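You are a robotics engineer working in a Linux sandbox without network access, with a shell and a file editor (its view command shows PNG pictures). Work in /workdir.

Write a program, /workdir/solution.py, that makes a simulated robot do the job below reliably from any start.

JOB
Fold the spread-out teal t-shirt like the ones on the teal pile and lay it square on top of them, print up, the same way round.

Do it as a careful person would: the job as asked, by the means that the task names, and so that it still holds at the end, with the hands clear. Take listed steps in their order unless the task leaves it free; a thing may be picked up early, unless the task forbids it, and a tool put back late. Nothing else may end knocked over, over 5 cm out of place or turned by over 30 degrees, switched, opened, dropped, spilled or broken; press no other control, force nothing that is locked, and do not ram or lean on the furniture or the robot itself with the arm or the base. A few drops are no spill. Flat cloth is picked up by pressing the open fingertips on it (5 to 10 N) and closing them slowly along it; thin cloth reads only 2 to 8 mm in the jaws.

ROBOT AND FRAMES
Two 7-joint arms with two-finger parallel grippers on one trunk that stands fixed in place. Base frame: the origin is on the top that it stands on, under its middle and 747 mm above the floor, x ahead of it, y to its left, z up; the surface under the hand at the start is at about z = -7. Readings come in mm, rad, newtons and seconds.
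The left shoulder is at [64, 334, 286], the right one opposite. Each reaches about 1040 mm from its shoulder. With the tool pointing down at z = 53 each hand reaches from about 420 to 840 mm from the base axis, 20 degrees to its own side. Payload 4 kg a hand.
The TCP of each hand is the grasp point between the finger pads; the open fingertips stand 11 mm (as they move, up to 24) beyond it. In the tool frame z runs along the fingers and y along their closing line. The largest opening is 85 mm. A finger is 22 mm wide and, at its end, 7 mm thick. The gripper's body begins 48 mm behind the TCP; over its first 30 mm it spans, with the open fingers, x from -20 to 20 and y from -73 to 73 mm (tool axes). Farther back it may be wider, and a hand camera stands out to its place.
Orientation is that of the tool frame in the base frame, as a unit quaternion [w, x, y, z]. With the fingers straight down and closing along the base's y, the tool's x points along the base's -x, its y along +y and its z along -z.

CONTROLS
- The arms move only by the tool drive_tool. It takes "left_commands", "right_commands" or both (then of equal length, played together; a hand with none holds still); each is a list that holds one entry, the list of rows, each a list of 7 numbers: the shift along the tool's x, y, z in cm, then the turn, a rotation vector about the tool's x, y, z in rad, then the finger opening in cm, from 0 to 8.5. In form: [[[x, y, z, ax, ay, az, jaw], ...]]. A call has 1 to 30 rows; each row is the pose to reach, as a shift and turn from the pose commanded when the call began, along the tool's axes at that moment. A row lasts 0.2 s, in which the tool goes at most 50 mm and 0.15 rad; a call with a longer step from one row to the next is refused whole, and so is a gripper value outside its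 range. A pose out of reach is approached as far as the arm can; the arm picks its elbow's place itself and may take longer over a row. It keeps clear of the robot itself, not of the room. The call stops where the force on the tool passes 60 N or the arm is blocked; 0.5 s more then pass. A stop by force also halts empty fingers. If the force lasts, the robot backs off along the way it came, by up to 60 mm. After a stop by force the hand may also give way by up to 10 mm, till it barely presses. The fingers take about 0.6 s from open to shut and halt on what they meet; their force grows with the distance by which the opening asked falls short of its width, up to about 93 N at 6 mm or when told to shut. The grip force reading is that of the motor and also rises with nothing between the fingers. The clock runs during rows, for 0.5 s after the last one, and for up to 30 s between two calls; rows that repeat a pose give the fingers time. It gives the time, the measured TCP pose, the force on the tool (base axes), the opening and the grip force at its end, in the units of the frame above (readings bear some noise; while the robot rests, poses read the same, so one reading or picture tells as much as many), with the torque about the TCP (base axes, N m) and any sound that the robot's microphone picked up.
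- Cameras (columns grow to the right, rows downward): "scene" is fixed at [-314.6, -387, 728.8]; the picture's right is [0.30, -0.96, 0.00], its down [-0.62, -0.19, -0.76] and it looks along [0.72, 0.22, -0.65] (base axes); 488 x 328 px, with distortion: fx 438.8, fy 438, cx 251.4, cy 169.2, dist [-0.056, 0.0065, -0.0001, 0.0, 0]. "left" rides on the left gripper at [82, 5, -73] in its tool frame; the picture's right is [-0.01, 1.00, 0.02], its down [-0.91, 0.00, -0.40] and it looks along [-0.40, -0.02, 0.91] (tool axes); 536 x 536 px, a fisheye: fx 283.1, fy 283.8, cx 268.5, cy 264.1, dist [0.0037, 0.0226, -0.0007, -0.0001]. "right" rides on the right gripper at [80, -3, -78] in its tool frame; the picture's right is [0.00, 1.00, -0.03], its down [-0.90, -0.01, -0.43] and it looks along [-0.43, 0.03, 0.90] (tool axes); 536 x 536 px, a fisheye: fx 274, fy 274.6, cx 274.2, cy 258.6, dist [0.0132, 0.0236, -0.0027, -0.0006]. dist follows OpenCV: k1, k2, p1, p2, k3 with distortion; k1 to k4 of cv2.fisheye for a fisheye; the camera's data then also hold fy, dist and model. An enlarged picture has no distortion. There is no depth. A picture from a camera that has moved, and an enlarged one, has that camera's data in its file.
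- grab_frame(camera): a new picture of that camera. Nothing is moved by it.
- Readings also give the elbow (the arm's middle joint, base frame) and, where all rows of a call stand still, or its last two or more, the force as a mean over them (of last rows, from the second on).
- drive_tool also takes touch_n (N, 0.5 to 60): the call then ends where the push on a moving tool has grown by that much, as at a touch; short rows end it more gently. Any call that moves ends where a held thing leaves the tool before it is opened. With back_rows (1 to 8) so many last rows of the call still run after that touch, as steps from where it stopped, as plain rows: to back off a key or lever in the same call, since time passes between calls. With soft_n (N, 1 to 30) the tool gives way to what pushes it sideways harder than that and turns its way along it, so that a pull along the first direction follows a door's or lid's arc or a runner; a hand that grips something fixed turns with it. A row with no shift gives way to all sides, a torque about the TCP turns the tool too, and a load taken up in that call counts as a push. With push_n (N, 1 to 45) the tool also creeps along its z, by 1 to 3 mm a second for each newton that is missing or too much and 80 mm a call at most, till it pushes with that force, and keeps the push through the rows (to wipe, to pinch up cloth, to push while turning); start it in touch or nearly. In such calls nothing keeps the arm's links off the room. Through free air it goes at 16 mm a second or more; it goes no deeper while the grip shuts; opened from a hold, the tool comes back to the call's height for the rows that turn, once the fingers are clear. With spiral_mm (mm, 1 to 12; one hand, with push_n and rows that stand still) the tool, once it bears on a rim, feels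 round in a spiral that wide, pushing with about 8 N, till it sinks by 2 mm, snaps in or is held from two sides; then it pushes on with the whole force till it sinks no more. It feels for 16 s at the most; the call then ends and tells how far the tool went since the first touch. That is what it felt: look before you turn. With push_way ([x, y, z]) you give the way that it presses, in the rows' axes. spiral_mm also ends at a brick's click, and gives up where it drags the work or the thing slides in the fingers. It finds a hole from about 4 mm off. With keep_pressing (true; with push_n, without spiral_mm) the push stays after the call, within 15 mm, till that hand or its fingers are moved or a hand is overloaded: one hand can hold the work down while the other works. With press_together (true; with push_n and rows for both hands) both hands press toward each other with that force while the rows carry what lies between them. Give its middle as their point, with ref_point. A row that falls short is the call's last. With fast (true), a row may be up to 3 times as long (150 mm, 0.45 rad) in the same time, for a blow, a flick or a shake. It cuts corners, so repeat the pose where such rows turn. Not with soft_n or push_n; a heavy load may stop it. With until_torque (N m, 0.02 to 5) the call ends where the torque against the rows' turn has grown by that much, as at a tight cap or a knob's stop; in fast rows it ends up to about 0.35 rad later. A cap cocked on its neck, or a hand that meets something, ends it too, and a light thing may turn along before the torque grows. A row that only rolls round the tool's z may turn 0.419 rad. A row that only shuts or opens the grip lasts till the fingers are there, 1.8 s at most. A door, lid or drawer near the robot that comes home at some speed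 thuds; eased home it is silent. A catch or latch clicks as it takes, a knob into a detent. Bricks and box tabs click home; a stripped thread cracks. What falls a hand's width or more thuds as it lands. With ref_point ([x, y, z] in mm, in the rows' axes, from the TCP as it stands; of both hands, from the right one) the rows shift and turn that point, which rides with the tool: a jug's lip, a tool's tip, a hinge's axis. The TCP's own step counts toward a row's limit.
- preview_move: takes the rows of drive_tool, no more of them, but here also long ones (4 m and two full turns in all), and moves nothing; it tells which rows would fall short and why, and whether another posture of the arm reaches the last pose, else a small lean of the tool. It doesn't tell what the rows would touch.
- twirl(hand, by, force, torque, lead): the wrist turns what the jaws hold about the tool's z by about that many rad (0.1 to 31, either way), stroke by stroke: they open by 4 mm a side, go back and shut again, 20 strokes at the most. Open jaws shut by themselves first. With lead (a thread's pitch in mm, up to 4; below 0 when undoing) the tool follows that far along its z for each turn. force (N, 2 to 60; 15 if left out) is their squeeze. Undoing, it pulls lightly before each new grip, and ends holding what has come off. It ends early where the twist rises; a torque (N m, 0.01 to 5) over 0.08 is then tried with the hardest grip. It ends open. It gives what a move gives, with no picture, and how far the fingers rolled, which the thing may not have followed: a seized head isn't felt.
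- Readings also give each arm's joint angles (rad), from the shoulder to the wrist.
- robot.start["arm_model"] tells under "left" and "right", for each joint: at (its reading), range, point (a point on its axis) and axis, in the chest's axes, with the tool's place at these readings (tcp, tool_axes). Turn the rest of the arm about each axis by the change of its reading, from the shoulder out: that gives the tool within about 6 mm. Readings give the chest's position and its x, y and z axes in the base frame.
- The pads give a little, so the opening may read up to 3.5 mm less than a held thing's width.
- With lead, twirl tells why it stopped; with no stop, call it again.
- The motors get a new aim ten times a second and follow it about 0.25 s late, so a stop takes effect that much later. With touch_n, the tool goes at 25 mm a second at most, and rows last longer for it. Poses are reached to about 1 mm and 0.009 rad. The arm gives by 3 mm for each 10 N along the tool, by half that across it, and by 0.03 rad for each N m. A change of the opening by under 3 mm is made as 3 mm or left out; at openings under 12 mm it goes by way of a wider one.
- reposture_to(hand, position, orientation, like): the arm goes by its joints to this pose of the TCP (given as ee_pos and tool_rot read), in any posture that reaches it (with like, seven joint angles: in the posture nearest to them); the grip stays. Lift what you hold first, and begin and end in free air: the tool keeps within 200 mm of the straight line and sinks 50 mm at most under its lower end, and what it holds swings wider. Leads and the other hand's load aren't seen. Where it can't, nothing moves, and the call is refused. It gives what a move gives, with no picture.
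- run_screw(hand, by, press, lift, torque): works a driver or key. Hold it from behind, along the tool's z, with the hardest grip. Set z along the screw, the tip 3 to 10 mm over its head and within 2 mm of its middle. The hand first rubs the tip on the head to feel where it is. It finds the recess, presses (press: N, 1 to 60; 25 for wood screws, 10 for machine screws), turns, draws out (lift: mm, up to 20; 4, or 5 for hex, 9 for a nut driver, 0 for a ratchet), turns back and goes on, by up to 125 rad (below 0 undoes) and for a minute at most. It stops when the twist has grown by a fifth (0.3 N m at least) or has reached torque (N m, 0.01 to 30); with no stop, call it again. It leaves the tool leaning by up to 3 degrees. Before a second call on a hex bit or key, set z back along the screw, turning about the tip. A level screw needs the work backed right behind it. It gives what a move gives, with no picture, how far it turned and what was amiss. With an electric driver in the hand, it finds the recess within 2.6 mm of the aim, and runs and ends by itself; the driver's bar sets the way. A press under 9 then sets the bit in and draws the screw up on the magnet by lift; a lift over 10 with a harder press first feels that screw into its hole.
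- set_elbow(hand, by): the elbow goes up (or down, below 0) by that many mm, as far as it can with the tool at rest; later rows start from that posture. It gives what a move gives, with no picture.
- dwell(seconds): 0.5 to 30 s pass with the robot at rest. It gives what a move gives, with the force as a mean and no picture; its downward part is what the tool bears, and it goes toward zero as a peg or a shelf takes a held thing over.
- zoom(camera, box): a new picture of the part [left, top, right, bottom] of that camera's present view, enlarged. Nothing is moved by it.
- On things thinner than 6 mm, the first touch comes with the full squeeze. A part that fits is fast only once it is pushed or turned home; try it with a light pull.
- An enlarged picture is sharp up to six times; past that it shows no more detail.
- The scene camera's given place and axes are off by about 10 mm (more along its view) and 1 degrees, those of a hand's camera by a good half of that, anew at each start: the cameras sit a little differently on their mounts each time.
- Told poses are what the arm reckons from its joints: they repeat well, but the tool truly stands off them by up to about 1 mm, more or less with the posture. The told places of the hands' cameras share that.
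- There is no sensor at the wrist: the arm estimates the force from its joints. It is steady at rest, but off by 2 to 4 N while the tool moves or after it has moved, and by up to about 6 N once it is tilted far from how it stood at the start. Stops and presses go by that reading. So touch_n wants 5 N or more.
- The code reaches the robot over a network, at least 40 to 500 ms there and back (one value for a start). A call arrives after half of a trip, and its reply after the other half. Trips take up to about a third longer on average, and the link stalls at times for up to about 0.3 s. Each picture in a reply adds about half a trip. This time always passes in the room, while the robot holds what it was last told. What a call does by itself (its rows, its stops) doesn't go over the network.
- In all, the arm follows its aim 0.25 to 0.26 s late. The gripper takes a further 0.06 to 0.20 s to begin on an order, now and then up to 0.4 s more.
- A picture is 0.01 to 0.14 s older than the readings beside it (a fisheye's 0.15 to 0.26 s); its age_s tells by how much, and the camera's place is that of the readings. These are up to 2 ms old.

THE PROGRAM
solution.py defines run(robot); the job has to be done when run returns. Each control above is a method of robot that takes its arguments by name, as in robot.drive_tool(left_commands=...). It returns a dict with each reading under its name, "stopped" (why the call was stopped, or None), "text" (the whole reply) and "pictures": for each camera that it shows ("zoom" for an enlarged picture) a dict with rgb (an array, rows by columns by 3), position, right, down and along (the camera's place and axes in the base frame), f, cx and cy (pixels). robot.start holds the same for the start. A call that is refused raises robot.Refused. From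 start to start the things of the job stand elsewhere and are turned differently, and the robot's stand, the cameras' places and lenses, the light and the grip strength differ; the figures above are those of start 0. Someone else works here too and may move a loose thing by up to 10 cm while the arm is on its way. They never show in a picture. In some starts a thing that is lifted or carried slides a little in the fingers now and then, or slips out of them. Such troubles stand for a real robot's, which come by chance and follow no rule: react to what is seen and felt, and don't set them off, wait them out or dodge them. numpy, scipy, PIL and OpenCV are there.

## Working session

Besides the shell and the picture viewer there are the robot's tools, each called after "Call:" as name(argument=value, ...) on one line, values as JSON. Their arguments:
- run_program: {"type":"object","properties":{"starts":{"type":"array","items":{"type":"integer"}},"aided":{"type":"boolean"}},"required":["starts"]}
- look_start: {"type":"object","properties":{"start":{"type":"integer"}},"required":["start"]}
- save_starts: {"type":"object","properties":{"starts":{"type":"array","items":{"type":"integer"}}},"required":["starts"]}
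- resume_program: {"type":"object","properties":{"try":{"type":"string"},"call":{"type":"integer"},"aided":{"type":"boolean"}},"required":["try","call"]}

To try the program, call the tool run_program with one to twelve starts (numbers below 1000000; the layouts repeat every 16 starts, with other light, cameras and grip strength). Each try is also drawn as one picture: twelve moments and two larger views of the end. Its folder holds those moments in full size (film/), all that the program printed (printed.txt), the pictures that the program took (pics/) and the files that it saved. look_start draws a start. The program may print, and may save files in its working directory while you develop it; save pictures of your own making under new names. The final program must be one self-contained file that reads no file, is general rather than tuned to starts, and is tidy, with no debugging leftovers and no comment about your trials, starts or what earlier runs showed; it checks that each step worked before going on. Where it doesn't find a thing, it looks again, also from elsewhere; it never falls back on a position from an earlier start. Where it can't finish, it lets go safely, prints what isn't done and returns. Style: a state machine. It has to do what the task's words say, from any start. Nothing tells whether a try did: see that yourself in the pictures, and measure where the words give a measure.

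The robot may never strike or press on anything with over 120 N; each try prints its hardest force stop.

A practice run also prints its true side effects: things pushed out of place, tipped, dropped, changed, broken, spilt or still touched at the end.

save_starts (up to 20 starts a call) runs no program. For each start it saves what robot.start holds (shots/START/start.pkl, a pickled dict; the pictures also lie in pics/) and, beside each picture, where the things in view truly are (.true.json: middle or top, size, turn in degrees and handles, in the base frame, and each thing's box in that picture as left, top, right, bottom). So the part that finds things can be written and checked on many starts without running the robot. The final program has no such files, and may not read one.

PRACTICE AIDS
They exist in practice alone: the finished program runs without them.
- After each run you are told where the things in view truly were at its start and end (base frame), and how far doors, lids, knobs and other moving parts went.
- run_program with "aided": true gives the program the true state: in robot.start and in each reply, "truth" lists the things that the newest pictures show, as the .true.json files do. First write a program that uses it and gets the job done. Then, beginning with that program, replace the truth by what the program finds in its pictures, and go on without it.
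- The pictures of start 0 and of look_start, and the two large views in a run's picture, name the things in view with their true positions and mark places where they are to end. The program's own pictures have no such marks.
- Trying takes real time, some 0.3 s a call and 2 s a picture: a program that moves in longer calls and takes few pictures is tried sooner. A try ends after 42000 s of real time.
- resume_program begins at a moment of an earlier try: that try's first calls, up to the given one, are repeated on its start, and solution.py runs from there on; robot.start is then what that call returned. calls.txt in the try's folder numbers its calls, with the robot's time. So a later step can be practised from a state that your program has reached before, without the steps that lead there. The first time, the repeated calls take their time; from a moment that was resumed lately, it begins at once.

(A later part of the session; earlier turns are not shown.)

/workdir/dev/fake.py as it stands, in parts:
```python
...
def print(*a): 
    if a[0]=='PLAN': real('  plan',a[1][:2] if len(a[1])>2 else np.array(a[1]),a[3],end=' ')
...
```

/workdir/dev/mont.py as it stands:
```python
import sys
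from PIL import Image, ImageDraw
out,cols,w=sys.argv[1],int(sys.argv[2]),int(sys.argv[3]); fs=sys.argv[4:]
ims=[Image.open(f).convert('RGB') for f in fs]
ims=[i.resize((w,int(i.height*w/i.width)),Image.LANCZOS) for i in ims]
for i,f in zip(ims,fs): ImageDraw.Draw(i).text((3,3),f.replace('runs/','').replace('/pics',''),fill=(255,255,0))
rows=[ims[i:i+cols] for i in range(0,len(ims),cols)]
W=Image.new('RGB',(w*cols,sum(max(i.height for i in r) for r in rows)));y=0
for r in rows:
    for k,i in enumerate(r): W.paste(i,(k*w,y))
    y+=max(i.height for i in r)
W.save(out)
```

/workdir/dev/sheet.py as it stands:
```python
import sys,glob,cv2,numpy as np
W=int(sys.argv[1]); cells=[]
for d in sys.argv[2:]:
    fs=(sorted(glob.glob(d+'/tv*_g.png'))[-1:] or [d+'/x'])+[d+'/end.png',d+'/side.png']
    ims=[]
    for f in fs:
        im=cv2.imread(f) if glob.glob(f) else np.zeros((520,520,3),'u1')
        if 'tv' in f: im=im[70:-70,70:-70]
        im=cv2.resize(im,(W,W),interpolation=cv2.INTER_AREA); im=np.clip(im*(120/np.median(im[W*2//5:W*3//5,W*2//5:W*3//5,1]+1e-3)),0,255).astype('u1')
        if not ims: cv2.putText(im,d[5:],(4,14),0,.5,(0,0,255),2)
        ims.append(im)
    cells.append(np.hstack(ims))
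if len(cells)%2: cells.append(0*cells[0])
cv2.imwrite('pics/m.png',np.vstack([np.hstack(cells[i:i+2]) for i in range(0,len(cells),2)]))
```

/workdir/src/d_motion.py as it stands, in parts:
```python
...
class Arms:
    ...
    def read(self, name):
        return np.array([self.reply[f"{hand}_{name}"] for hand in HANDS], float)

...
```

Call:
run_program(starts=[16,17,20,25,18,26,28,31,19,21,23,24], aided=false)

```text
start 16: the program ran to its end; ended at 172 s after 72 calls; force stops 0; side effects: none; picture: runs/017_start16/film.png
truly, at the start (base frame, mm): teal t-shirt middle [250.0, -95.0, -4.0], its own corners (two of the hem, then the upper outer ends) [[103.0, 78.0, -5.0], [42.0, -184.0, -2.0], [288.0, -318.0, -4.0], [383.0, 89.0, -4.0]], the middle of its top edge [407.0, -131.0, -5.0], 100% lying open; folded teal t-shirt middle [221.0, -523.0, 23.0], turned -83.0 degrees; folded teal t-shirt middle [219.0, -533.0, 3.0], turned -85.0 degrees
truly, at the end (base frame, mm): teal t-shirt middle [213.0, -522.0, 47.0], its own corners (two of the hem, then the upper outer ends) [[281.0, -484.0, 41.0], [281.0, -551.0, 38.0], [243.0, -480.0, 52.0], [264.0, -533.0, 40.0]], the middle of its top edge [297.0, -508.0, 35.0], 27% lying open; folded teal t-shirt middle [221.0, -523.0, 23.0], turned -83.0 degrees; folded teal t-shirt middle [219.0, -533.0, 3.0], turned -85.0 degrees

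start 17: the program ran to its end; ended at 164 s after 72 calls; force stops 0; side effects: none; picture: runs/017_start17/film.png
truly, at the start (base frame, mm): teal t-shirt middle [274.0, -96.0, -5.0], its own corners (two of the hem, then the upper outer ends) [[58.0, -164.0, -6.0], [276.0, -322.0, -3.0], [495.0, -148.0, -5.0], [157.0, 98.0, -5.0]], the middle of its top edge [369.0, 34.0, -6.0], 100% lying open; folded teal t-shirt middle [384.0, -491.0, 22.0], turned -58.0 degrees; folded teal t-shirt middle [386.0, -501.0, 2.0], turned -61.0 degrees; pigment bottle middle [497.0, -756.0, 44.0], turned -65.0 degrees
truly, at the end (base frame, mm): teal t-shirt middle [382.0, -498.0, 47.0], its own corners (two of the hem, then the upper outer ends) [[429.0, -434.0, 41.0], [453.0, -484.0, 53.0], [406.0, -438.0, 47.0], [425.0, -516.0, 56.0]], the middle of its top edge [452.0, -456.0, 37.0], 25% lying open; folded teal t-shirt middle [384.0, -491.0, 22.0], turned -58.0 degrees; folded teal t-shirt middle [386.0, -501.0, 2.0], turned -61.0 degrees; pigment bottle middle [497.0, -756.0, 44.0], turned -65.0 degrees

start 20: the program ran to its end; ended at 168 s after 83 calls; force stops 0; side effects: none; picture: runs/017_start20/film.png
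truly, at the start (base frame, mm): teal t-shirt middle [238.0, -142.0, 1.0], its own corners (two of the hem, then the upper outer ends) [[123.0, 52.0, 0.0], [18.0, -196.0, 3.0], [238.0, -369.0, 1.0], [400.0, 17.0, 1.0]], the middle of its top edge [387.0, -205.0, 0.0], 100% lying open; large beaker middle [371.0, -687.0, 47.0], turned 26.0 degrees; folded teal t-shirt middle [110.0, -519.0, 28.0], turned -98.0 degrees; folded teal t-shirt middle [105.0, -527.0, 8.0], turned -101.0 degrees
truly, at the end (base frame, mm): teal t-shirt middle [95.0, -516.0, 53.0], its own corners (two of the hem, then the upper outer ends) [[167.0, -499.0, 45.0], [153.0, -541.0, 50.0], [124.0, -469.0, 57.0], [132.0, -532.0, 46.0]], the middle of its top edge [180.0, -526.0, 40.0], 26% lying open; folded teal t-shirt middle [105.0, -517.0, 28.0], turned -98.0 degrees; folded teal t-shirt middle [105.0, -527.0, 8.0], turned -101.0 degrees; large beaker middle [371.0, -687.0, 47.0], turned 26.0 degrees

start 25: the program ran to its end; ended at 188 s after 83 calls; force stops 0; side effects: none; picture: runs/017_start25/film.png
truly, at the start (base frame, mm): teal t-shirt middle [230.0, -115.0, -6.0], its own corners (two of the hem, then the upper outer ends) [[8.0, -158.0, -6.0], [206.0, -340.0, -4.0], [443.0, -191.0, -5.0], [135.0, 91.0, -5.0]], the middle of its top edge [339.0, 4.0, -6.0], 100% lying open; folded teal t-shirt middle [335.0, -471.0, 22.0], turned -54.0 degrees; folded teal t-shirt middle [337.0, -480.0, 2.0], turned -57.0 degrees; kitchen roll middle [652.0, -316.0, 107.0], turned 41.0 degrees
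truly, at the end (base frame, mm): teal t-shirt middle [331.0, -479.0, 48.0], its own corners (two of the hem, then the upper outer ends) [[382.0, -414.0, 38.0], [396.0, -485.0, 51.0], [346.0, -432.0, 49.0], [378.0, -468.0, 47.0]], the middle of its top edge [397.0, -423.0, 34.0], 29% lying open; folded teal t-shirt middle [335.0, -471.0, 22.0], turned -54.0 degrees; folded teal t-shirt middle [337.0, -480.0, 2.0], turned -57.0 degrees; kitchen roll middle [652.0, -316.0, 107.0], turned 41.0 degrees

start 18: the program ran to its end; ended at 167 s after 69 calls; force stops 0; side effects: none; picture: runs/017_start18/film.png
truly, at the start (base frame, mm): teal t-shirt middle [253.0, -138.0, 2.0], its own corners (two of the hem, then the upper outer ends) [[100.0, 29.0, 2.0], [48.0, -235.0, 4.0], [298.0, -360.0, 2.0], [379.0, 50.0, 2.0]], the middle of its top edge [411.0, -170.0, 1.0], 100% lying open; folded teal t-shirt middle [204.0, -535.0, 30.0], turned -84.0 degrees; folded teal t-shirt middle [202.0, -545.0, 9.0], turned -86.0 degrees; large beaker middle [286.0, 265.0, 48.0], turned -61.0 degrees
truly, at the end (base frame, mm): teal t-shirt middle [191.0, -540.0, 56.0], its own corners (two of the hem, then the upper outer ends) [[263.0, -506.0, 47.0], [249.0, -586.0, 50.0], [241.0, -540.0, 56.0], [226.0, -554.0, 45.0]], the middle of its top edge [276.0, -515.0, 42.0], 27% lying open; folded teal t-shirt middle [204.0, -535.0, 30.0], turned -84.0 degrees; folded teal t-shirt middle [202.0, -545.0, 9.0], turned -86.0 degrees

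start 26: the program ran to its end; ended at 199 s after 84 calls; force stops 0; side effects: none; picture: runs/017_start26/film.png
truly, at the start (base frame, mm): teal t-shirt middle [294.0, 199.0, -3.0], its own corners (two of the hem, then the upper outer ends) [[156.0, 378.0, -3.0], [83.0, 119.0, -1.0], [322.0, -26.0, -2.0], [435.0, 376.0, -2.0]], the middle of its top edge [449.0, 155.0, -3.0], 100% lying open; folded teal t-shirt middle [100.0, -168.0, 25.0], turned -102.0 degrees
truly, at the end (base frame, mm): teal t-shirt middle [93.0, -170.0, 52.0], its own corners (two of the hem, then the upper outer ends) [[180.0, -144.0, 49.0], [166.0, -209.0, 45.0], [127.0, -141.0, 44.0], [110.0, -211.0, 49.0]], the middle of its top edge [173.0, -194.0, 49.0], 26% lying open; folded teal t-shirt middle [100.0, -168.0, 25.0], turned -102.0 degrees; folded teal t-shirt middle [95.0, -176.0, 5.0], turned -105.0 degrees

start 28: the program ran to its end; ended at 49 s after 23 calls; force stops 0; side effects: none; picture: runs/017_start28/film.png
truly, at the start (base frame, mm): teal t-shirt middle [276.0, -145.0, -4.0], its own corners (two of the hem, then the upper outer ends) [[64.0, -224.0, -4.0], [289.0, -371.0, -2.0], [499.0, -187.0, -3.0], [149.0, 42.0, -3.0]], the middle of its top edge [364.0, -11.0, -4.0], 100% lying open; folded teal t-shirt middle [414.0, -492.0, 24.0], turned -55.0 degrees; folded teal t-shirt middle [417.0, -501.0, 4.0], turned -57.0 degrees; spray bottle middle [728.0, -321.0, 129.0], turned 85.0 degrees
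truly, at the end (base frame, mm): teal t-shirt middle [276.0, -145.0, -4.0], its own corners (two of the hem, then the upper outer ends) [[64.0, -224.0, -4.0], [289.0, -371.0, -2.0], [499.0, -187.0, -3.0], [149.0, 42.0, -3.0]], the middle of its top edge [364.0, -11.0, -4.0], 100% lying open
FAILED Trouble('the spread shirt or the pile was not found')

start 31: the program ran to its end; ended at 187 s after 71 calls; force stops 0; side effects: none; picture: runs/017_start31/film.png
truly, at the start (base frame, mm): teal t-shirt middle [246.0, -94.0, -1.0], its own corners (two of the hem, then the upper outer ends) [[90.0, 70.0, -2.0], [44.0, -195.0, 1.0], [297.0, -315.0, -1.0], [368.0, 97.0, -1.0]], the middle of its top edge [405.0, -122.0, -2.0], 100% lying open; folded teal t-shirt middle [248.0, -488.0, 26.0], turned -78.0 degrees; folded teal t-shirt middle [247.0, -498.0, 6.0], turned -81.0 degrees
truly, at the end (base frame, mm): teal t-shirt middle [241.0, -490.0, 50.0], its own corners (two of the hem, then the upper outer ends) [[312.0, -450.0, 41.0], [321.0, -527.0, 46.0], [281.0, -447.0, 52.0], [279.0, -506.0, 41.0]], the middle of its top edge [323.0, -466.0, 38.0], 27% lying open; folded teal t-shirt middle [248.0, -488.0, 26.0], turned -78.0 degrees; folded teal t-shirt middle [247.0, -498.0, 6.0], turned -81.0 degrees

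start 19: the program ran to its end; ended at 155 s after 72 calls; force stops 0; side effects: none; picture: runs/017_start19/film.png
truly, at the start (base frame, mm): teal t-shirt middle [274.0, -64.0, -4.0], its own corners (two of the hem, then the upper outer ends) [[68.0, 30.0, -5.0], [125.0, -233.0, -2.0], [404.0, -249.0, -4.0], [316.0, 159.0, -4.0]], the middle of its top edge [431.0, -30.0, -5.0], 100% lying open; folded teal t-shirt middle [264.0, -435.0, 23.0], turned -79.0 degrees; folded teal t-shirt middle [263.0, -445.0, 3.0], turned -81.0 degrees; kitchen roll middle [569.0, -601.0, 108.0], turned -107.0 degrees
truly, at the end (base frame, mm): teal t-shirt middle [258.0, -441.0, 51.0], its own corners (two of the hem, then the upper outer ends) [[330.0, -419.0, 39.0], [326.0, -466.0, 46.0], [275.0, -389.0, 54.0], [317.0, -472.0, 54.0]], the middle of its top edge [337.0, -421.0, 39.0], 24% lying open; folded teal t-shirt middle [264.0, -435.0, 23.0], turned -79.0 degrees; folded teal t-shirt middle [263.0, -445.0, 3.0], turned -81.0 degrees; kitchen roll middle [569.0, -601.0, 108.0], turned -107.0 degrees

start 21: the program ran to its end; ended at 181 s after 82 calls; force stops 0; side effects: none; picture: runs/017_start21/film.png
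truly, at the start (base frame, mm): teal t-shirt middle [245.0, -82.0, 2.0], its own corners (two of the hem, then the upper outer ends) [[30.0, -153.0, 1.0], [251.0, -308.0, 4.0], [466.0, -130.0, 3.0], [124.0, 110.0, 3.0]], the middle of its top edge [337.0, 50.0, 1.0], 100% lying open; folded teal t-shirt middle [417.0, -434.0, 30.0], turned -49.0 degrees; folded teal t-shirt middle [420.0, -443.0, 9.0], turned -51.0 degrees; kitchen roll middle [758.0, -464.0, 114.0], turned 115.0 degrees
truly, at the end (base frame, mm): teal t-shirt middle [410.0, -440.0, 55.0], its own corners (two of the hem, then the upper outer ends) [[427.0, -387.0, 56.0], [477.0, -397.0, 47.0], [415.0, -410.0, 51.0], [464.0, -451.0, 55.0]], the middle of its top edge [476.0, -385.0, 43.0], 24% lying open; folded teal t-shirt middle [408.0, -440.0, 30.0], turned -50.0 degrees; folded teal t-shirt middle [417.0, -445.0, 9.0], turned -52.0 degrees; spray bottle middle [696.0, -287.0, 134.0], turned 105.0 degrees; kitchen roll middle [758.0, -464.0, 114.0], turned 115.0 degrees

start 23: the program ran to its end; ended at 158 s after 74 calls; force stops 0; side effects: none; picture: runs/017_start23/film.png
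truly, at the start (base frame, mm): teal t-shirt middle [282.0, -148.0, -3.0], its own corners (two of the hem, then the upper outer ends) [[122.0, 12.0, -3.0], [82.0, -255.0, -1.0], [338.0, -368.0, -2.0], [399.0, 46.0, -2.0]], the middle of its top edge [441.0, -172.0, -3.0], 100% lying open; folded teal t-shirt middle [203.0, -534.0, 25.0], turned -84.0 degrees; folded teal t-shirt middle [201.0, -543.0, 5.0], turned -87.0 degrees
truly, at the end (base frame, mm): teal t-shirt middle [195.0, -535.0, 52.0], its own corners (two of the hem, then the upper outer ends) [[259.0, -527.0, 51.0], [269.0, -555.0, 53.0], [217.0, -483.0, 53.0], [248.0, -572.0, 58.0]], the middle of its top edge [278.0, -520.0, 41.0], 25% lying open; folded teal t-shirt middle [203.0, -534.0, 25.0], turned -84.0 degrees; folded teal t-shirt middle [201.0, -543.0, 5.0], turned -87.0 degrees; large beaker middle [148.0, -831.0, 44.0], turned 11.0 degrees

start 24: the program ran to its end; ended at 155 s after 73 calls; force stops 0; side effects: none; picture: runs/017_start24/film.png
truly, at the start (base frame, mm): teal t-shirt middle [273.0, -147.0, 2.0], its own corners (two of the hem, then the upper outer ends) [[51.0, -101.0, 2.0], [164.0, -345.0, 4.0], [440.0, -300.0, 3.0], [265.0, 80.0, 3.0]], the middle of its top edge [419.0, -80.0, 1.0], 100% lying open; folded teal t-shirt middle [276.0, -506.0, 30.0], turned -75.0 degrees; folded teal t-shirt middle [275.0, -515.0, 10.0], turned -78.0 degrees; spray bottle middle [531.0, -727.0, 135.0], turned -129.0 degrees
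truly, at the end (base frame, mm): teal t-shirt middle [266.0, -507.0, 55.0], its own corners (two of the hem, then the upper outer ends) [[320.0, -441.0, 48.0], [359.0, -532.0, 46.0], [290.0, -468.0, 58.0], [303.0, -507.0, 45.0]], the middle of its top edge [347.0, -478.0, 42.0], 28% lying open; folded teal t-shirt middle [276.0, -506.0, 30.0], turned -75.0 degrees; folded teal t-shirt middle [275.0, -515.0, 10.0], turned -78.0 degrees; spray bottle middle [531.0, -727.0, 135.0], turned -129.0 degrees
```

```bash
cd /workdir && python3 dev/sheet.py 250 runs/017_start{16,17,20,25,18,26,31,19,21,23,24}; grep -hE "MOVED|PREVIEW" runs/017*/log.txt | cut -c1-150| sort | uniq -c; ls runs/017_start28
```

```text
     33 MOVED False
     33 PREVIEW every row is in reach
      1 PREVIEW left hand would fall short: row 15, 16, 17 (row 15: the arm would meet the robot's body; short by 6.0 mm and 0.017 rad; no clear posture reach
      1 PREVIEW right hand would fall short: row 14, 15, 16, 17 (row 14: joint 4 at its end (1 is at the shoulder); short by 48.0 mm and 0.611 rad; another po
      1 PREVIEW right hand would fall short: row 14, 15, 16, 17 (row 14: joint 4 at its end (1 is at the shoulder); short by 54.0 mm and 0.838 rad; another po
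      1 PREVIEW right hand would fall short: row 14, 15, 16, 17, 18 (row 14: joint 4 at its end (1 is at the shoulder); short by 26.0 mm and 0.471 rad; anothe
      1 PREVIEW right hand would fall short: row 14, 15, 16, 17, 18 (row 14: joint 4 at its end (1 is at the shoulder); short by 27.0 mm and 0.506 rad; anothe
calls.txt
film
film.png
log.txt
pics
printed.txt
solution.py
tv04_look.png
tv05_look.png
tv06_look.png
tv07_look.png
tv08_look.png
tv09_look.png
tv10_look.png
```

View /workdir/pics/m.png

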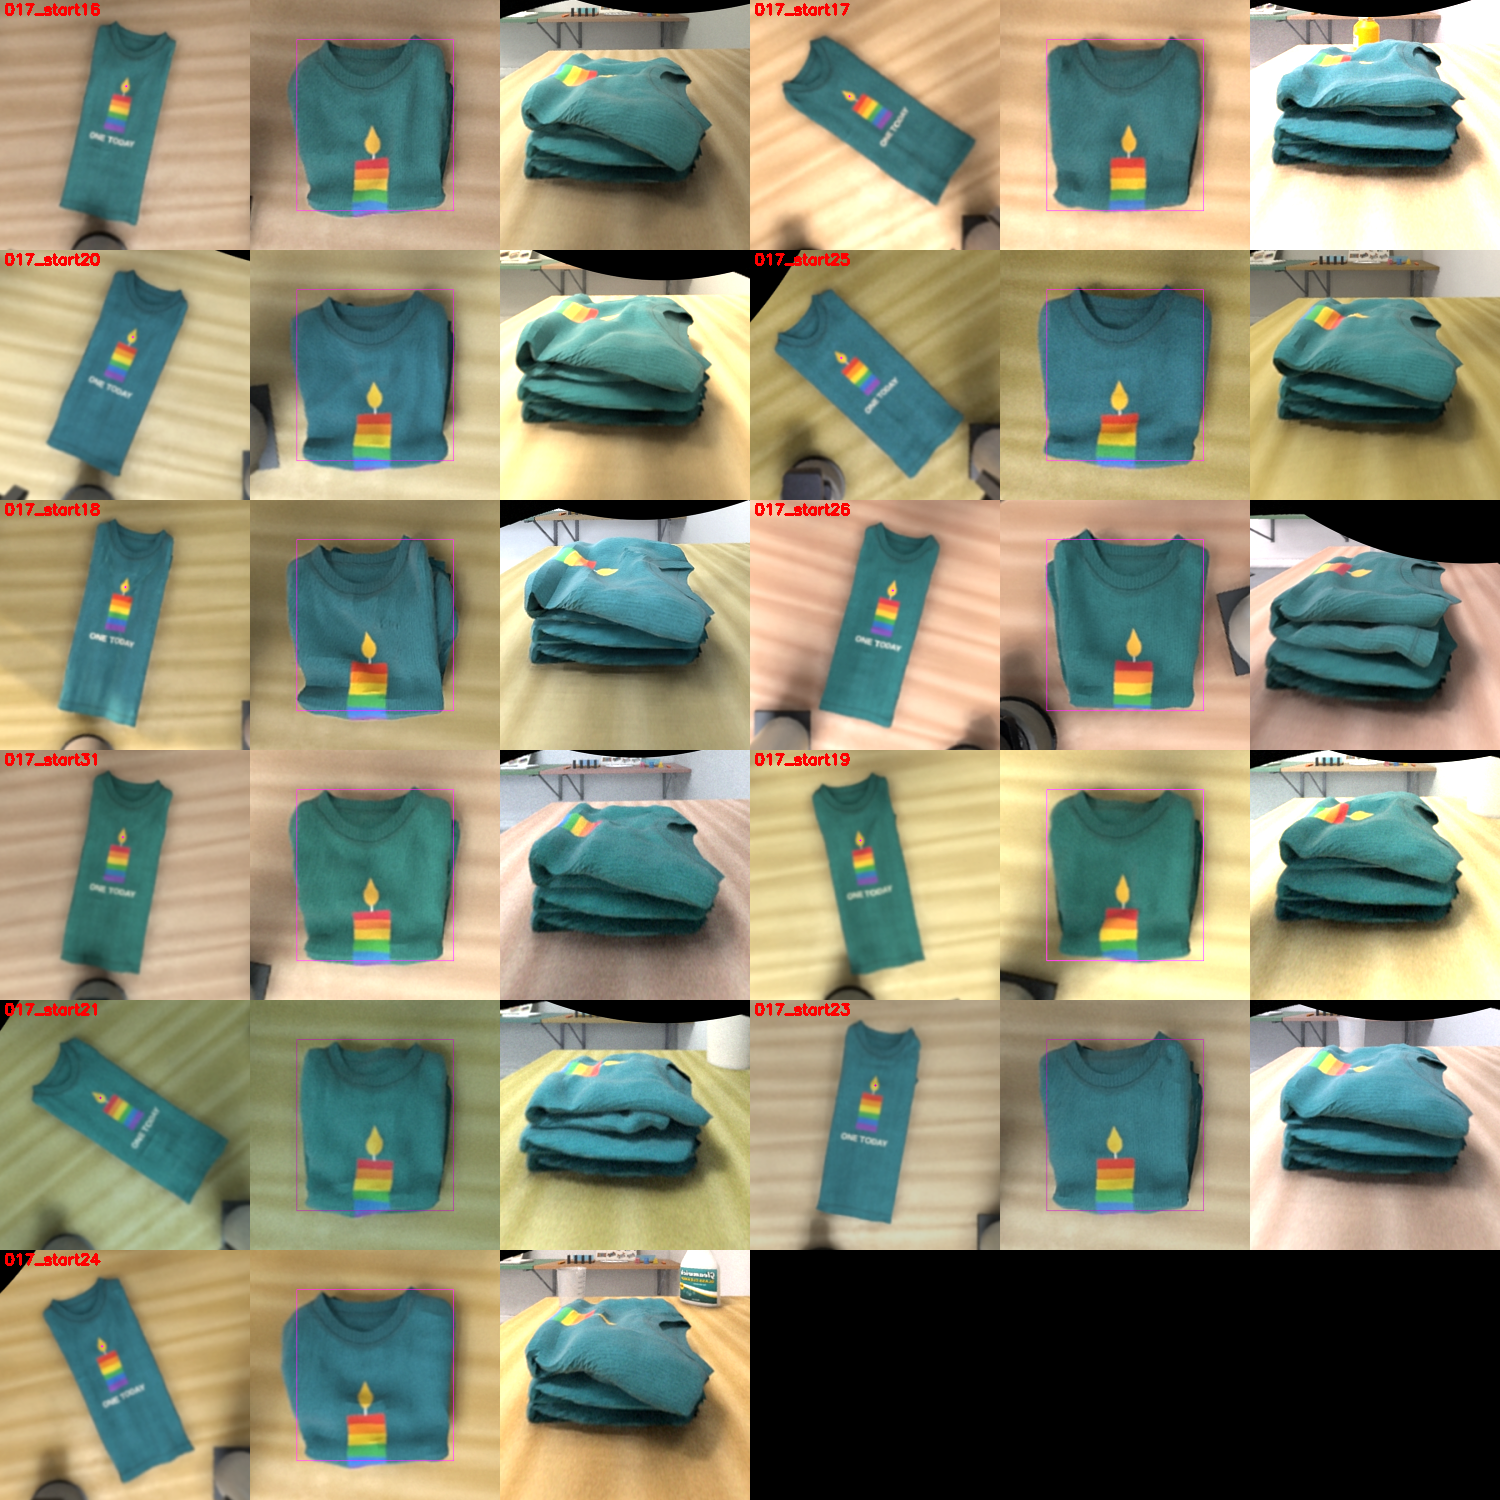

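```bash
cd /workdir && python3 dev/mont.py pics/m.png 4 380 runs/017_start28/tv*.png $(ls runs/017_start28/pics/*right.png | sed -n 2p); cut -c1-170 runs/017_start28/log.txt | head -14
```

```text
PARAM 28 {'f1': (66, 68, 148, 45), 'f2': (69, 73, 140, 15), 'inset': 14, 'jaw': 44.0, 'rel': 20, 'squeeze': 0, 'twist': 0.25}
#1 follow<travel t4.4 r3 [209,176,362] Fz0.0 w85.2 g0.1 q[0.9,-0.2,0.0,1.9,0.0,1.5,1.8] | [277,-102,364] Fz-1.4 w85.2 g0.1 q[0.3,0.0,-0.5,1.7,0.0,1.5,-2.2]
#4 follow<travel t10.2 r7 [209,176,363] Fz-0.2 w85.2 g0.2 q[0.9,-0.2,0.0,1.9,0.0,1.5,1.8] | [386,-448,363] Fz-0.4 w85.2 g0.0 q[-0.3,0.1,0.0,1.6,-0.0,1.5,-0.8]
#7 follow<travel t16.0 r10 [209,176,363] Fz0.0 w85.2 g0.1 q[0.9,-0.2,0.0,1.9,0.0,1.5,1.8] | [307,-179,363] Fz-1.0 w85.2 g0.1 q[0.1,-0.1,-0.4,1.7,-0.0,1.5,-1.5]
#10 follow<travel t21.8 r14 [209,176,363] Fz0.0 w85.2 g0.1 q[0.9,-0.2,0.0,1.9,0.0,1.5,1.8] | [209,-106,363] Fz-0.9 w85.2 g0.0 q[0.2,-0.1,-0.7,1.8,-0.1,1.5,-2.1]
#13 follow<travel t27.6 r18 [209,176,363] Fz0.2 w85.2 g0.1 q[0.9,-0.2,0.0,1.9,0.0,1.5,1.8] | [248,-62,363] Fz-0.9 w85.2 g0.1 q[0.2,0.1,-0.8,1.6,0.1,1.5,-2.3]
#16 follow<travel t35.8 r22 [164,140,360] Fz-0.4 w85.2 g0.0 q[1.0,-0.2,-0.1,1.9,0.0,1.5,1.8] | [341,-101,358] Fz-0.7 w85.2 g0.0 q[-0.1,0.2,-0.9,1.6,0.1,1.4,0.6]
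#17 follow<travel t38.4 r24 [137,128,362] Fz0.2 w85.2 g0.1 q[1.0,-0.2,-0.2,1.8,0.0,1.5,1.8] | [276,161,363] Fz-0.6 w85.2 g0.0 q[0.7,0.7,-0.9,0.9,0.4,1.7,0.5]
#18 raise_elbows<travel t40.6 r25 [137,128,362] Fz0.1 w85.2 g0.1 q[1.0,-0.2,-0.2,1.8,0.0,1.5,1.8] | [276,160,363] Fz-2.3 w85.2 g0.0 q[1.0,0.5,-0.2,1.0,-0.0,1.6,0.7]
   !! right hand out of reach, approached as far as the arm can: row 1
#21 follow<travel t47.0 r29 [210,176,362] Fz-0.5 w85.2 g0.0 q[0.8,-0.2,0.0,1.9,0.0,1.5,1.8] | [323,-83,363] Fz-1.0 w85.2 g0.2 q[0.6,0.1,-0.2,1.6,0.0,1.5,1.5]
Traceback (most recent call last):
  File "solution.py", line 1011, in run
    try: Job(Spy(robot)).run()
```

View /workdir/pics/m.png

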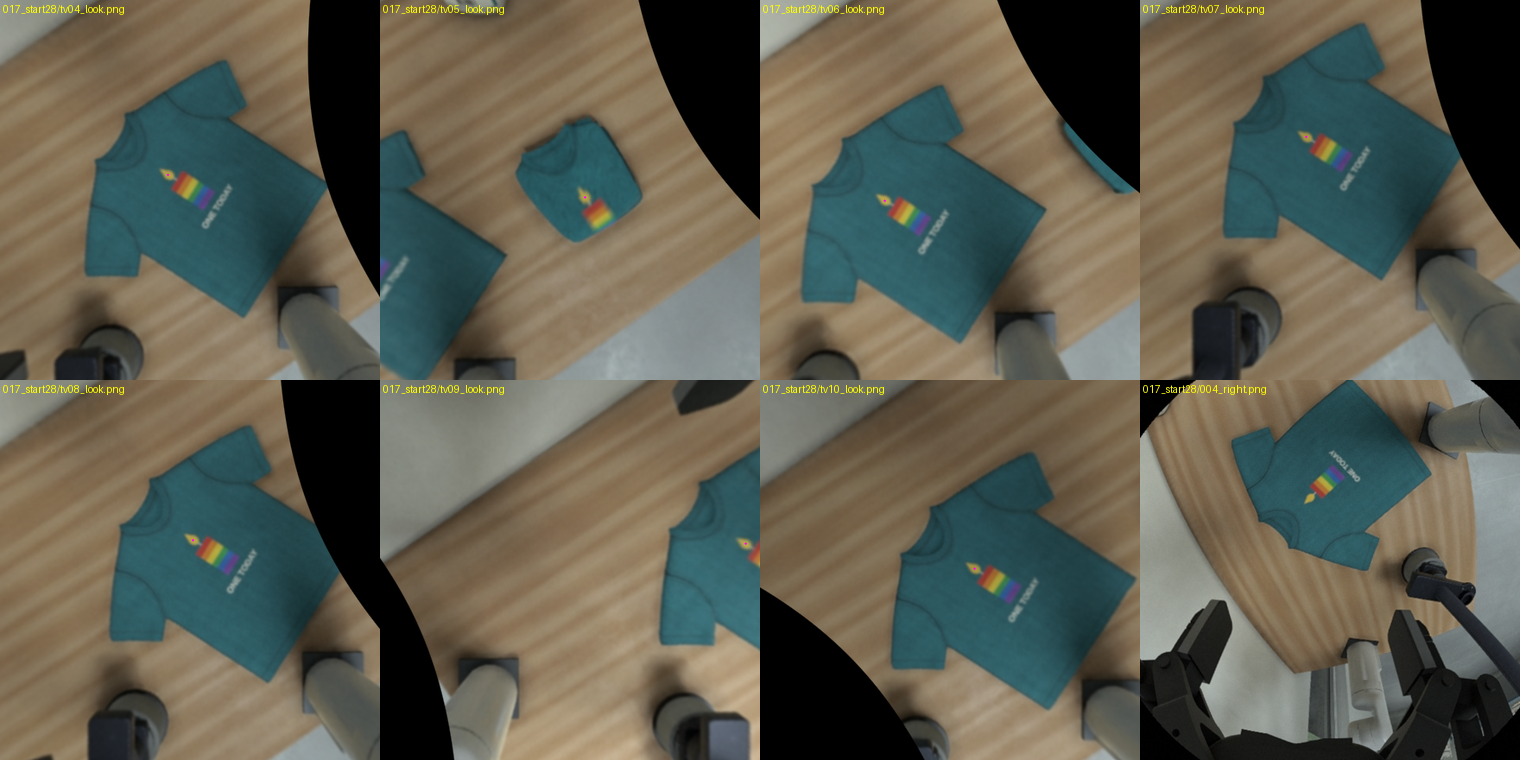

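```bash
cd /workdir && cat > dev/st.py <<'E'
import sys,re,numpy as np
for d in sys.argv[1:]:
    t=open(d+'/log.txt').read(); i=t.rfind('SHIRT')
    r=[np.array(x.split(),float) for x in re.findall(r'^ +-?1 \[(.*)\]',t[i:],re.M)[:2]]
    pl=re.findall(r'^PLAN (.*)',t[i:],re.M)
    if not pl: print(d,'-'); continue
    a=eval(pl[-1][pl[-1].index('[['):].replace(']] [[',']],[['))
    w=[re.findall(r' w([\d.]+)',l) for l in t[i:].split('\n') if re.match(r'#\d+ (follow<(pinch|stack|carry|lift|lay))',l)]
    f=[re.findall(r'Fz([-\d.]+)',l) for l in t[i:].split('\n') if re.match(r'#\d+ (press|follow<pinch)',l)]
    print(d[5:],'L',r[0][[1,8,14]].astype(int),'R',r[1][[1,8,14]].astype(int),'pitch',a[0][0][4],a[0][1][4],'end',a[1],'w',*['/'.join(x) for x in w],'F',*['/'.join(x) for x in f[-2:]])
E
python3 dev/st.py runs/017_start{16,17,20,25,18,26,31,19,21,23,24} runs/015_start{0,1,5,12,14}; grep PLAN runs/017_start26/log.txt | tail -5 | cut -c1-200
```

```text
017_start16 L [63 66 72] R [77 72 69] pitch -0.25 0.16 end [[-0.26, 0.24], [0.15, -0.07]] w 6.4/8.0 6.0/7.6 6.0/7.6 F 6.1/5.2 9.8/9.1
017_start17 L [82 75 70] R [53 60 69] pitch -0.28 0.15 end [[-0.33, 0.15], [0.14, 0.01]] w 5.5/6.7 5.5/6.4 5.5/6.4 F 6.8/6.4 9.8/10.5
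017_start20 L [65 67 73] R [76 74 72] pitch -0.32 0.11 end [[-0.3, 0.57], [0.1, -0.06]] w 6.7/7.7 6.7/6.7 6.7/6.7 F 7.3/6.5 10.1/12.4
017_start25 L [73 70 72] R [70 77 76] pitch -0.19 0.14 end [[-0.22, 0.17], [0.14, -0.02]] w 7.0/5.9 6.7/5.2 6.3/5.2 F 6.6/6.8 11.3/10.2
017_start18 L [69 70 72] R [73 72 71] pitch -0.26 0.11 end [[-0.29, 0.28], [0.11, -0.08]] w 7.2/7.7 6.7/7.7 6.7/7.7 F 7.2/5.5 11.4/10.3
017_start26 L [78 74 73] R [54 60 63] pitch 0.43 0.13 end [[0.44, -0.13], [0.04, 0.45]] w 3.6/7.2 3.6/6.7 3.6/6.7 F 5.9/8.3 10.0/10.7
017_start31 L [70 67 67] R [73 73 72] pitch -0.25 0.12 end [[-0.23, 0.18], [0.13, -0.08]] w 4.0/6.4 4.0/6.1 4.0/6.1 F 7.1/6.9 11.4/10.6
017_start19 L [63 63 68] R [69 70 68] pitch -0.29 0.15 end [[-0.28, 0.12], [0.15, -0.04]] w 4.4/4.8 4.4/4.8 4.4/4.8 F 6.9/5.6 10.0/10.6
017_start21 L [77 75 72] R [60 62 71] pitch 0.18 0.08 end [[0.21, -0.19], [0.08, 0.01]] w 2.8/4.4 2.8/4.4 2.8/4.4 F 7.3/6.5 10.1/9.3
017_start23 L [63 65 65] R [73 73 70] pitch -0.27 0.13 end [[-0.29, 0.28], [0.13, -0.08]] w 5.2/5.7 4.8/5.2 4.8/5.2 F 5.6/6.7 9.0/10.2
017_start24 L [69 69 72] R [70 76 77] pitch -0.22 0.12 end [[-0.24, 0.15], [0.12, -0.04]] w 2.8/4.8 2.8/4.8 2.8/4.8 F 5.9/6.6 10.0/10.7
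015_start0 L [71 69 69] R [60 63 65] pitch -0.34 0.16 end [[-0.29, 0.26], [0.16, -0.05]] w 2.9/4.0 2.9/3.6 2.9/3.6 2.9/3.6 F 5.9/5.2 7.3/9.1
015_start1 L [64 65 70] R [64 65 68] pitch -0.37 0.15 end [[-0.38, 0.12], [0.15, 0.01]] w 3.7/3.0 3.3/3.0 3.3/3.0 3.3/3.0 F 6.5/6.8 6.7/8.4
015_start5 L [63 66 68] R [61 62 64] pitch 0.21 0.03 end [[0.24, -0.24], [0.04, 0.03]] w 6.1/3.6 4.4/3.6 4.4/3.6 4.4/3.6 F 7.5/6.5 8.9/10.0
015_start12 L [58 64 69] R [71 71 72] pitch -0.37 0.06 end [[-0.39, 0.16], [0.06, 0.03]] w 4.0/8.5 4.0/4.0 4.0/4.0 4.0/4.0 F 6.8/6.6 9.2/9.7
015_start14 L [62 62 63] R [81 79 80] pitch -0.29 0.13 end [[-0.31, 0.09], [0.13, 0.0]] w 6.1/6.5 6.1/3.7 6.1/3.7 6.1/3.7 F 7.2/7.5 12.0/11.7
PLAN (0.0, 0.0) 0 14.0 [[291.71, 206.08, -3.84, 1.31, 0.43, 0.0], [264.01, 104.04, -3.84, 1.31, 0.08, 0.0]] [[0.47, -0.25], [0.06, 0.44]]
PLAN (-0.5, 0.0) 0 14.1 [[291.71, 206.08, -3.84, 1.31, 0.43, 0.0], [264.01, 104.04, -3.84, 1.31, 0.07, 0.0]] [[0.47, -0.3], [0.07, 0.44]]
PLAN (0.0, 0.0) 1 16.0 [[291.71, 206.08, -3.84, 1.31, 0.45, 0.0], [264.01, 104.04, -3.84, 1.31, 0.02, 0.0]] [[0.47, -0.44], [0.05, 0.45]]
PLAN (-0.5, 0.0) 1 16.7 [[291.71, 206.08, -3.84, 1.31, 0.44, 0.0], [264.01, 104.04, -3.84, 1.31, 0.02, 0.0]] [[0.48, -0.45], [0.05, 0.44]]
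PLAN (0.0, 0.5) 0 18.8 [[291.71, 206.08, -3.84, 1.31, 0.43, 0.0], [264.01, 104.04, -3.84, 1.31, 0.13, 0.0]] [[0.44, -0.13], [0.04, 0.45]]
```

```bash
cd /workdir && grep -h "^PILE " runs/01[57]*/log.txt | awk '{print}' | sed -E 's/.*[0-9] \[( ?[0-9.]+ +[0-9.]+) *\] \[(.*)\] .*/\1 | \2/' | tr '\n' ';'; echo; for s in 16 17 20 25 18 26 31 19 21 23 24; do grep -A2 "^SHIRT" runs/017_start$s/log.txt | grep -v -e SHIRT -e '^--' | tr -d '[].' | awk 'NR>2{if($3<100)printf "%s:%s,%s,%s  ",$1,$3,$10,$16} NR==4{printf "-> "}'; echo; done; grep -h ^CAL runs/017*/log.txt | awk '{printf "%.1f ",$NF}'
```

```text
171.656 160.102 | -25.437   6.383;172.283 160.658 | -26.179   6.868;172.369 162.127 | -24.971   6.036;170.925 162.277 | -25.721   8.773;172.456 161.042 | -26.244   7.111;171.169 159.571 | -26.028   6.748;175.494 161.94 | -25.935   8.232;171.199 160.288 | -25.836   6.803;172.115 159.538 | -24.329   6.682;173.11  160.337 | -25.943   7.196;172.519 161.064 | -26.07    6.574;171.336 160.47 | -26.609   7.186;173.25  160.872 | -26.141   7.468;171.915 159.854 | -26.62    7.138;174.039 162.145 | -26.264   7.557;170.832 163.237 | -25.582   9.495;172.923 160.949 | -25.986   7.456;174.333 161.825 | -26.581   6.559;174.862 162.496 | -25.914   7.832;173.564 161.031 | -26.013   7.332;174.141 161.072 | -26.524   7.808;173.859 162.906 | -25.345   6.149;172.304 160.609 | -26.23    7.238;
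1:65,65,69  -> 1:63,66,72  -1:77,72,69  
-1:65,63,65  -> 1:82,75,70  -1:53,60,69  
1:67,66,67  -> 1:65,67,73  -1:76,74,72  
1:64,66,67  -> 1:73,70,72  -1:70,77,76  
1:64,66,68  -> 1:69,70,72  -1:73,72,71  
-1:62,66,68  -> 1:78,74,73  -1:54,60,63  
1:68,68,68  -> 1:70,67,67  -1:73,73,72  
1:62,62,67  -> 1:63,63,68  -1:69,70,68  
-1:63,67,64  -> 1:77,75,72  -1:60,62,71  
1:68,69,70  -> 1:63,65,65  -1:73,73,70  
1:62,64,67  -> 1:69,69,72  -1:70,76,77  
1.5 1.6 1.4 2.6 1.5 1.7 1.5 1.5 1.6 1.5 1.5 
```

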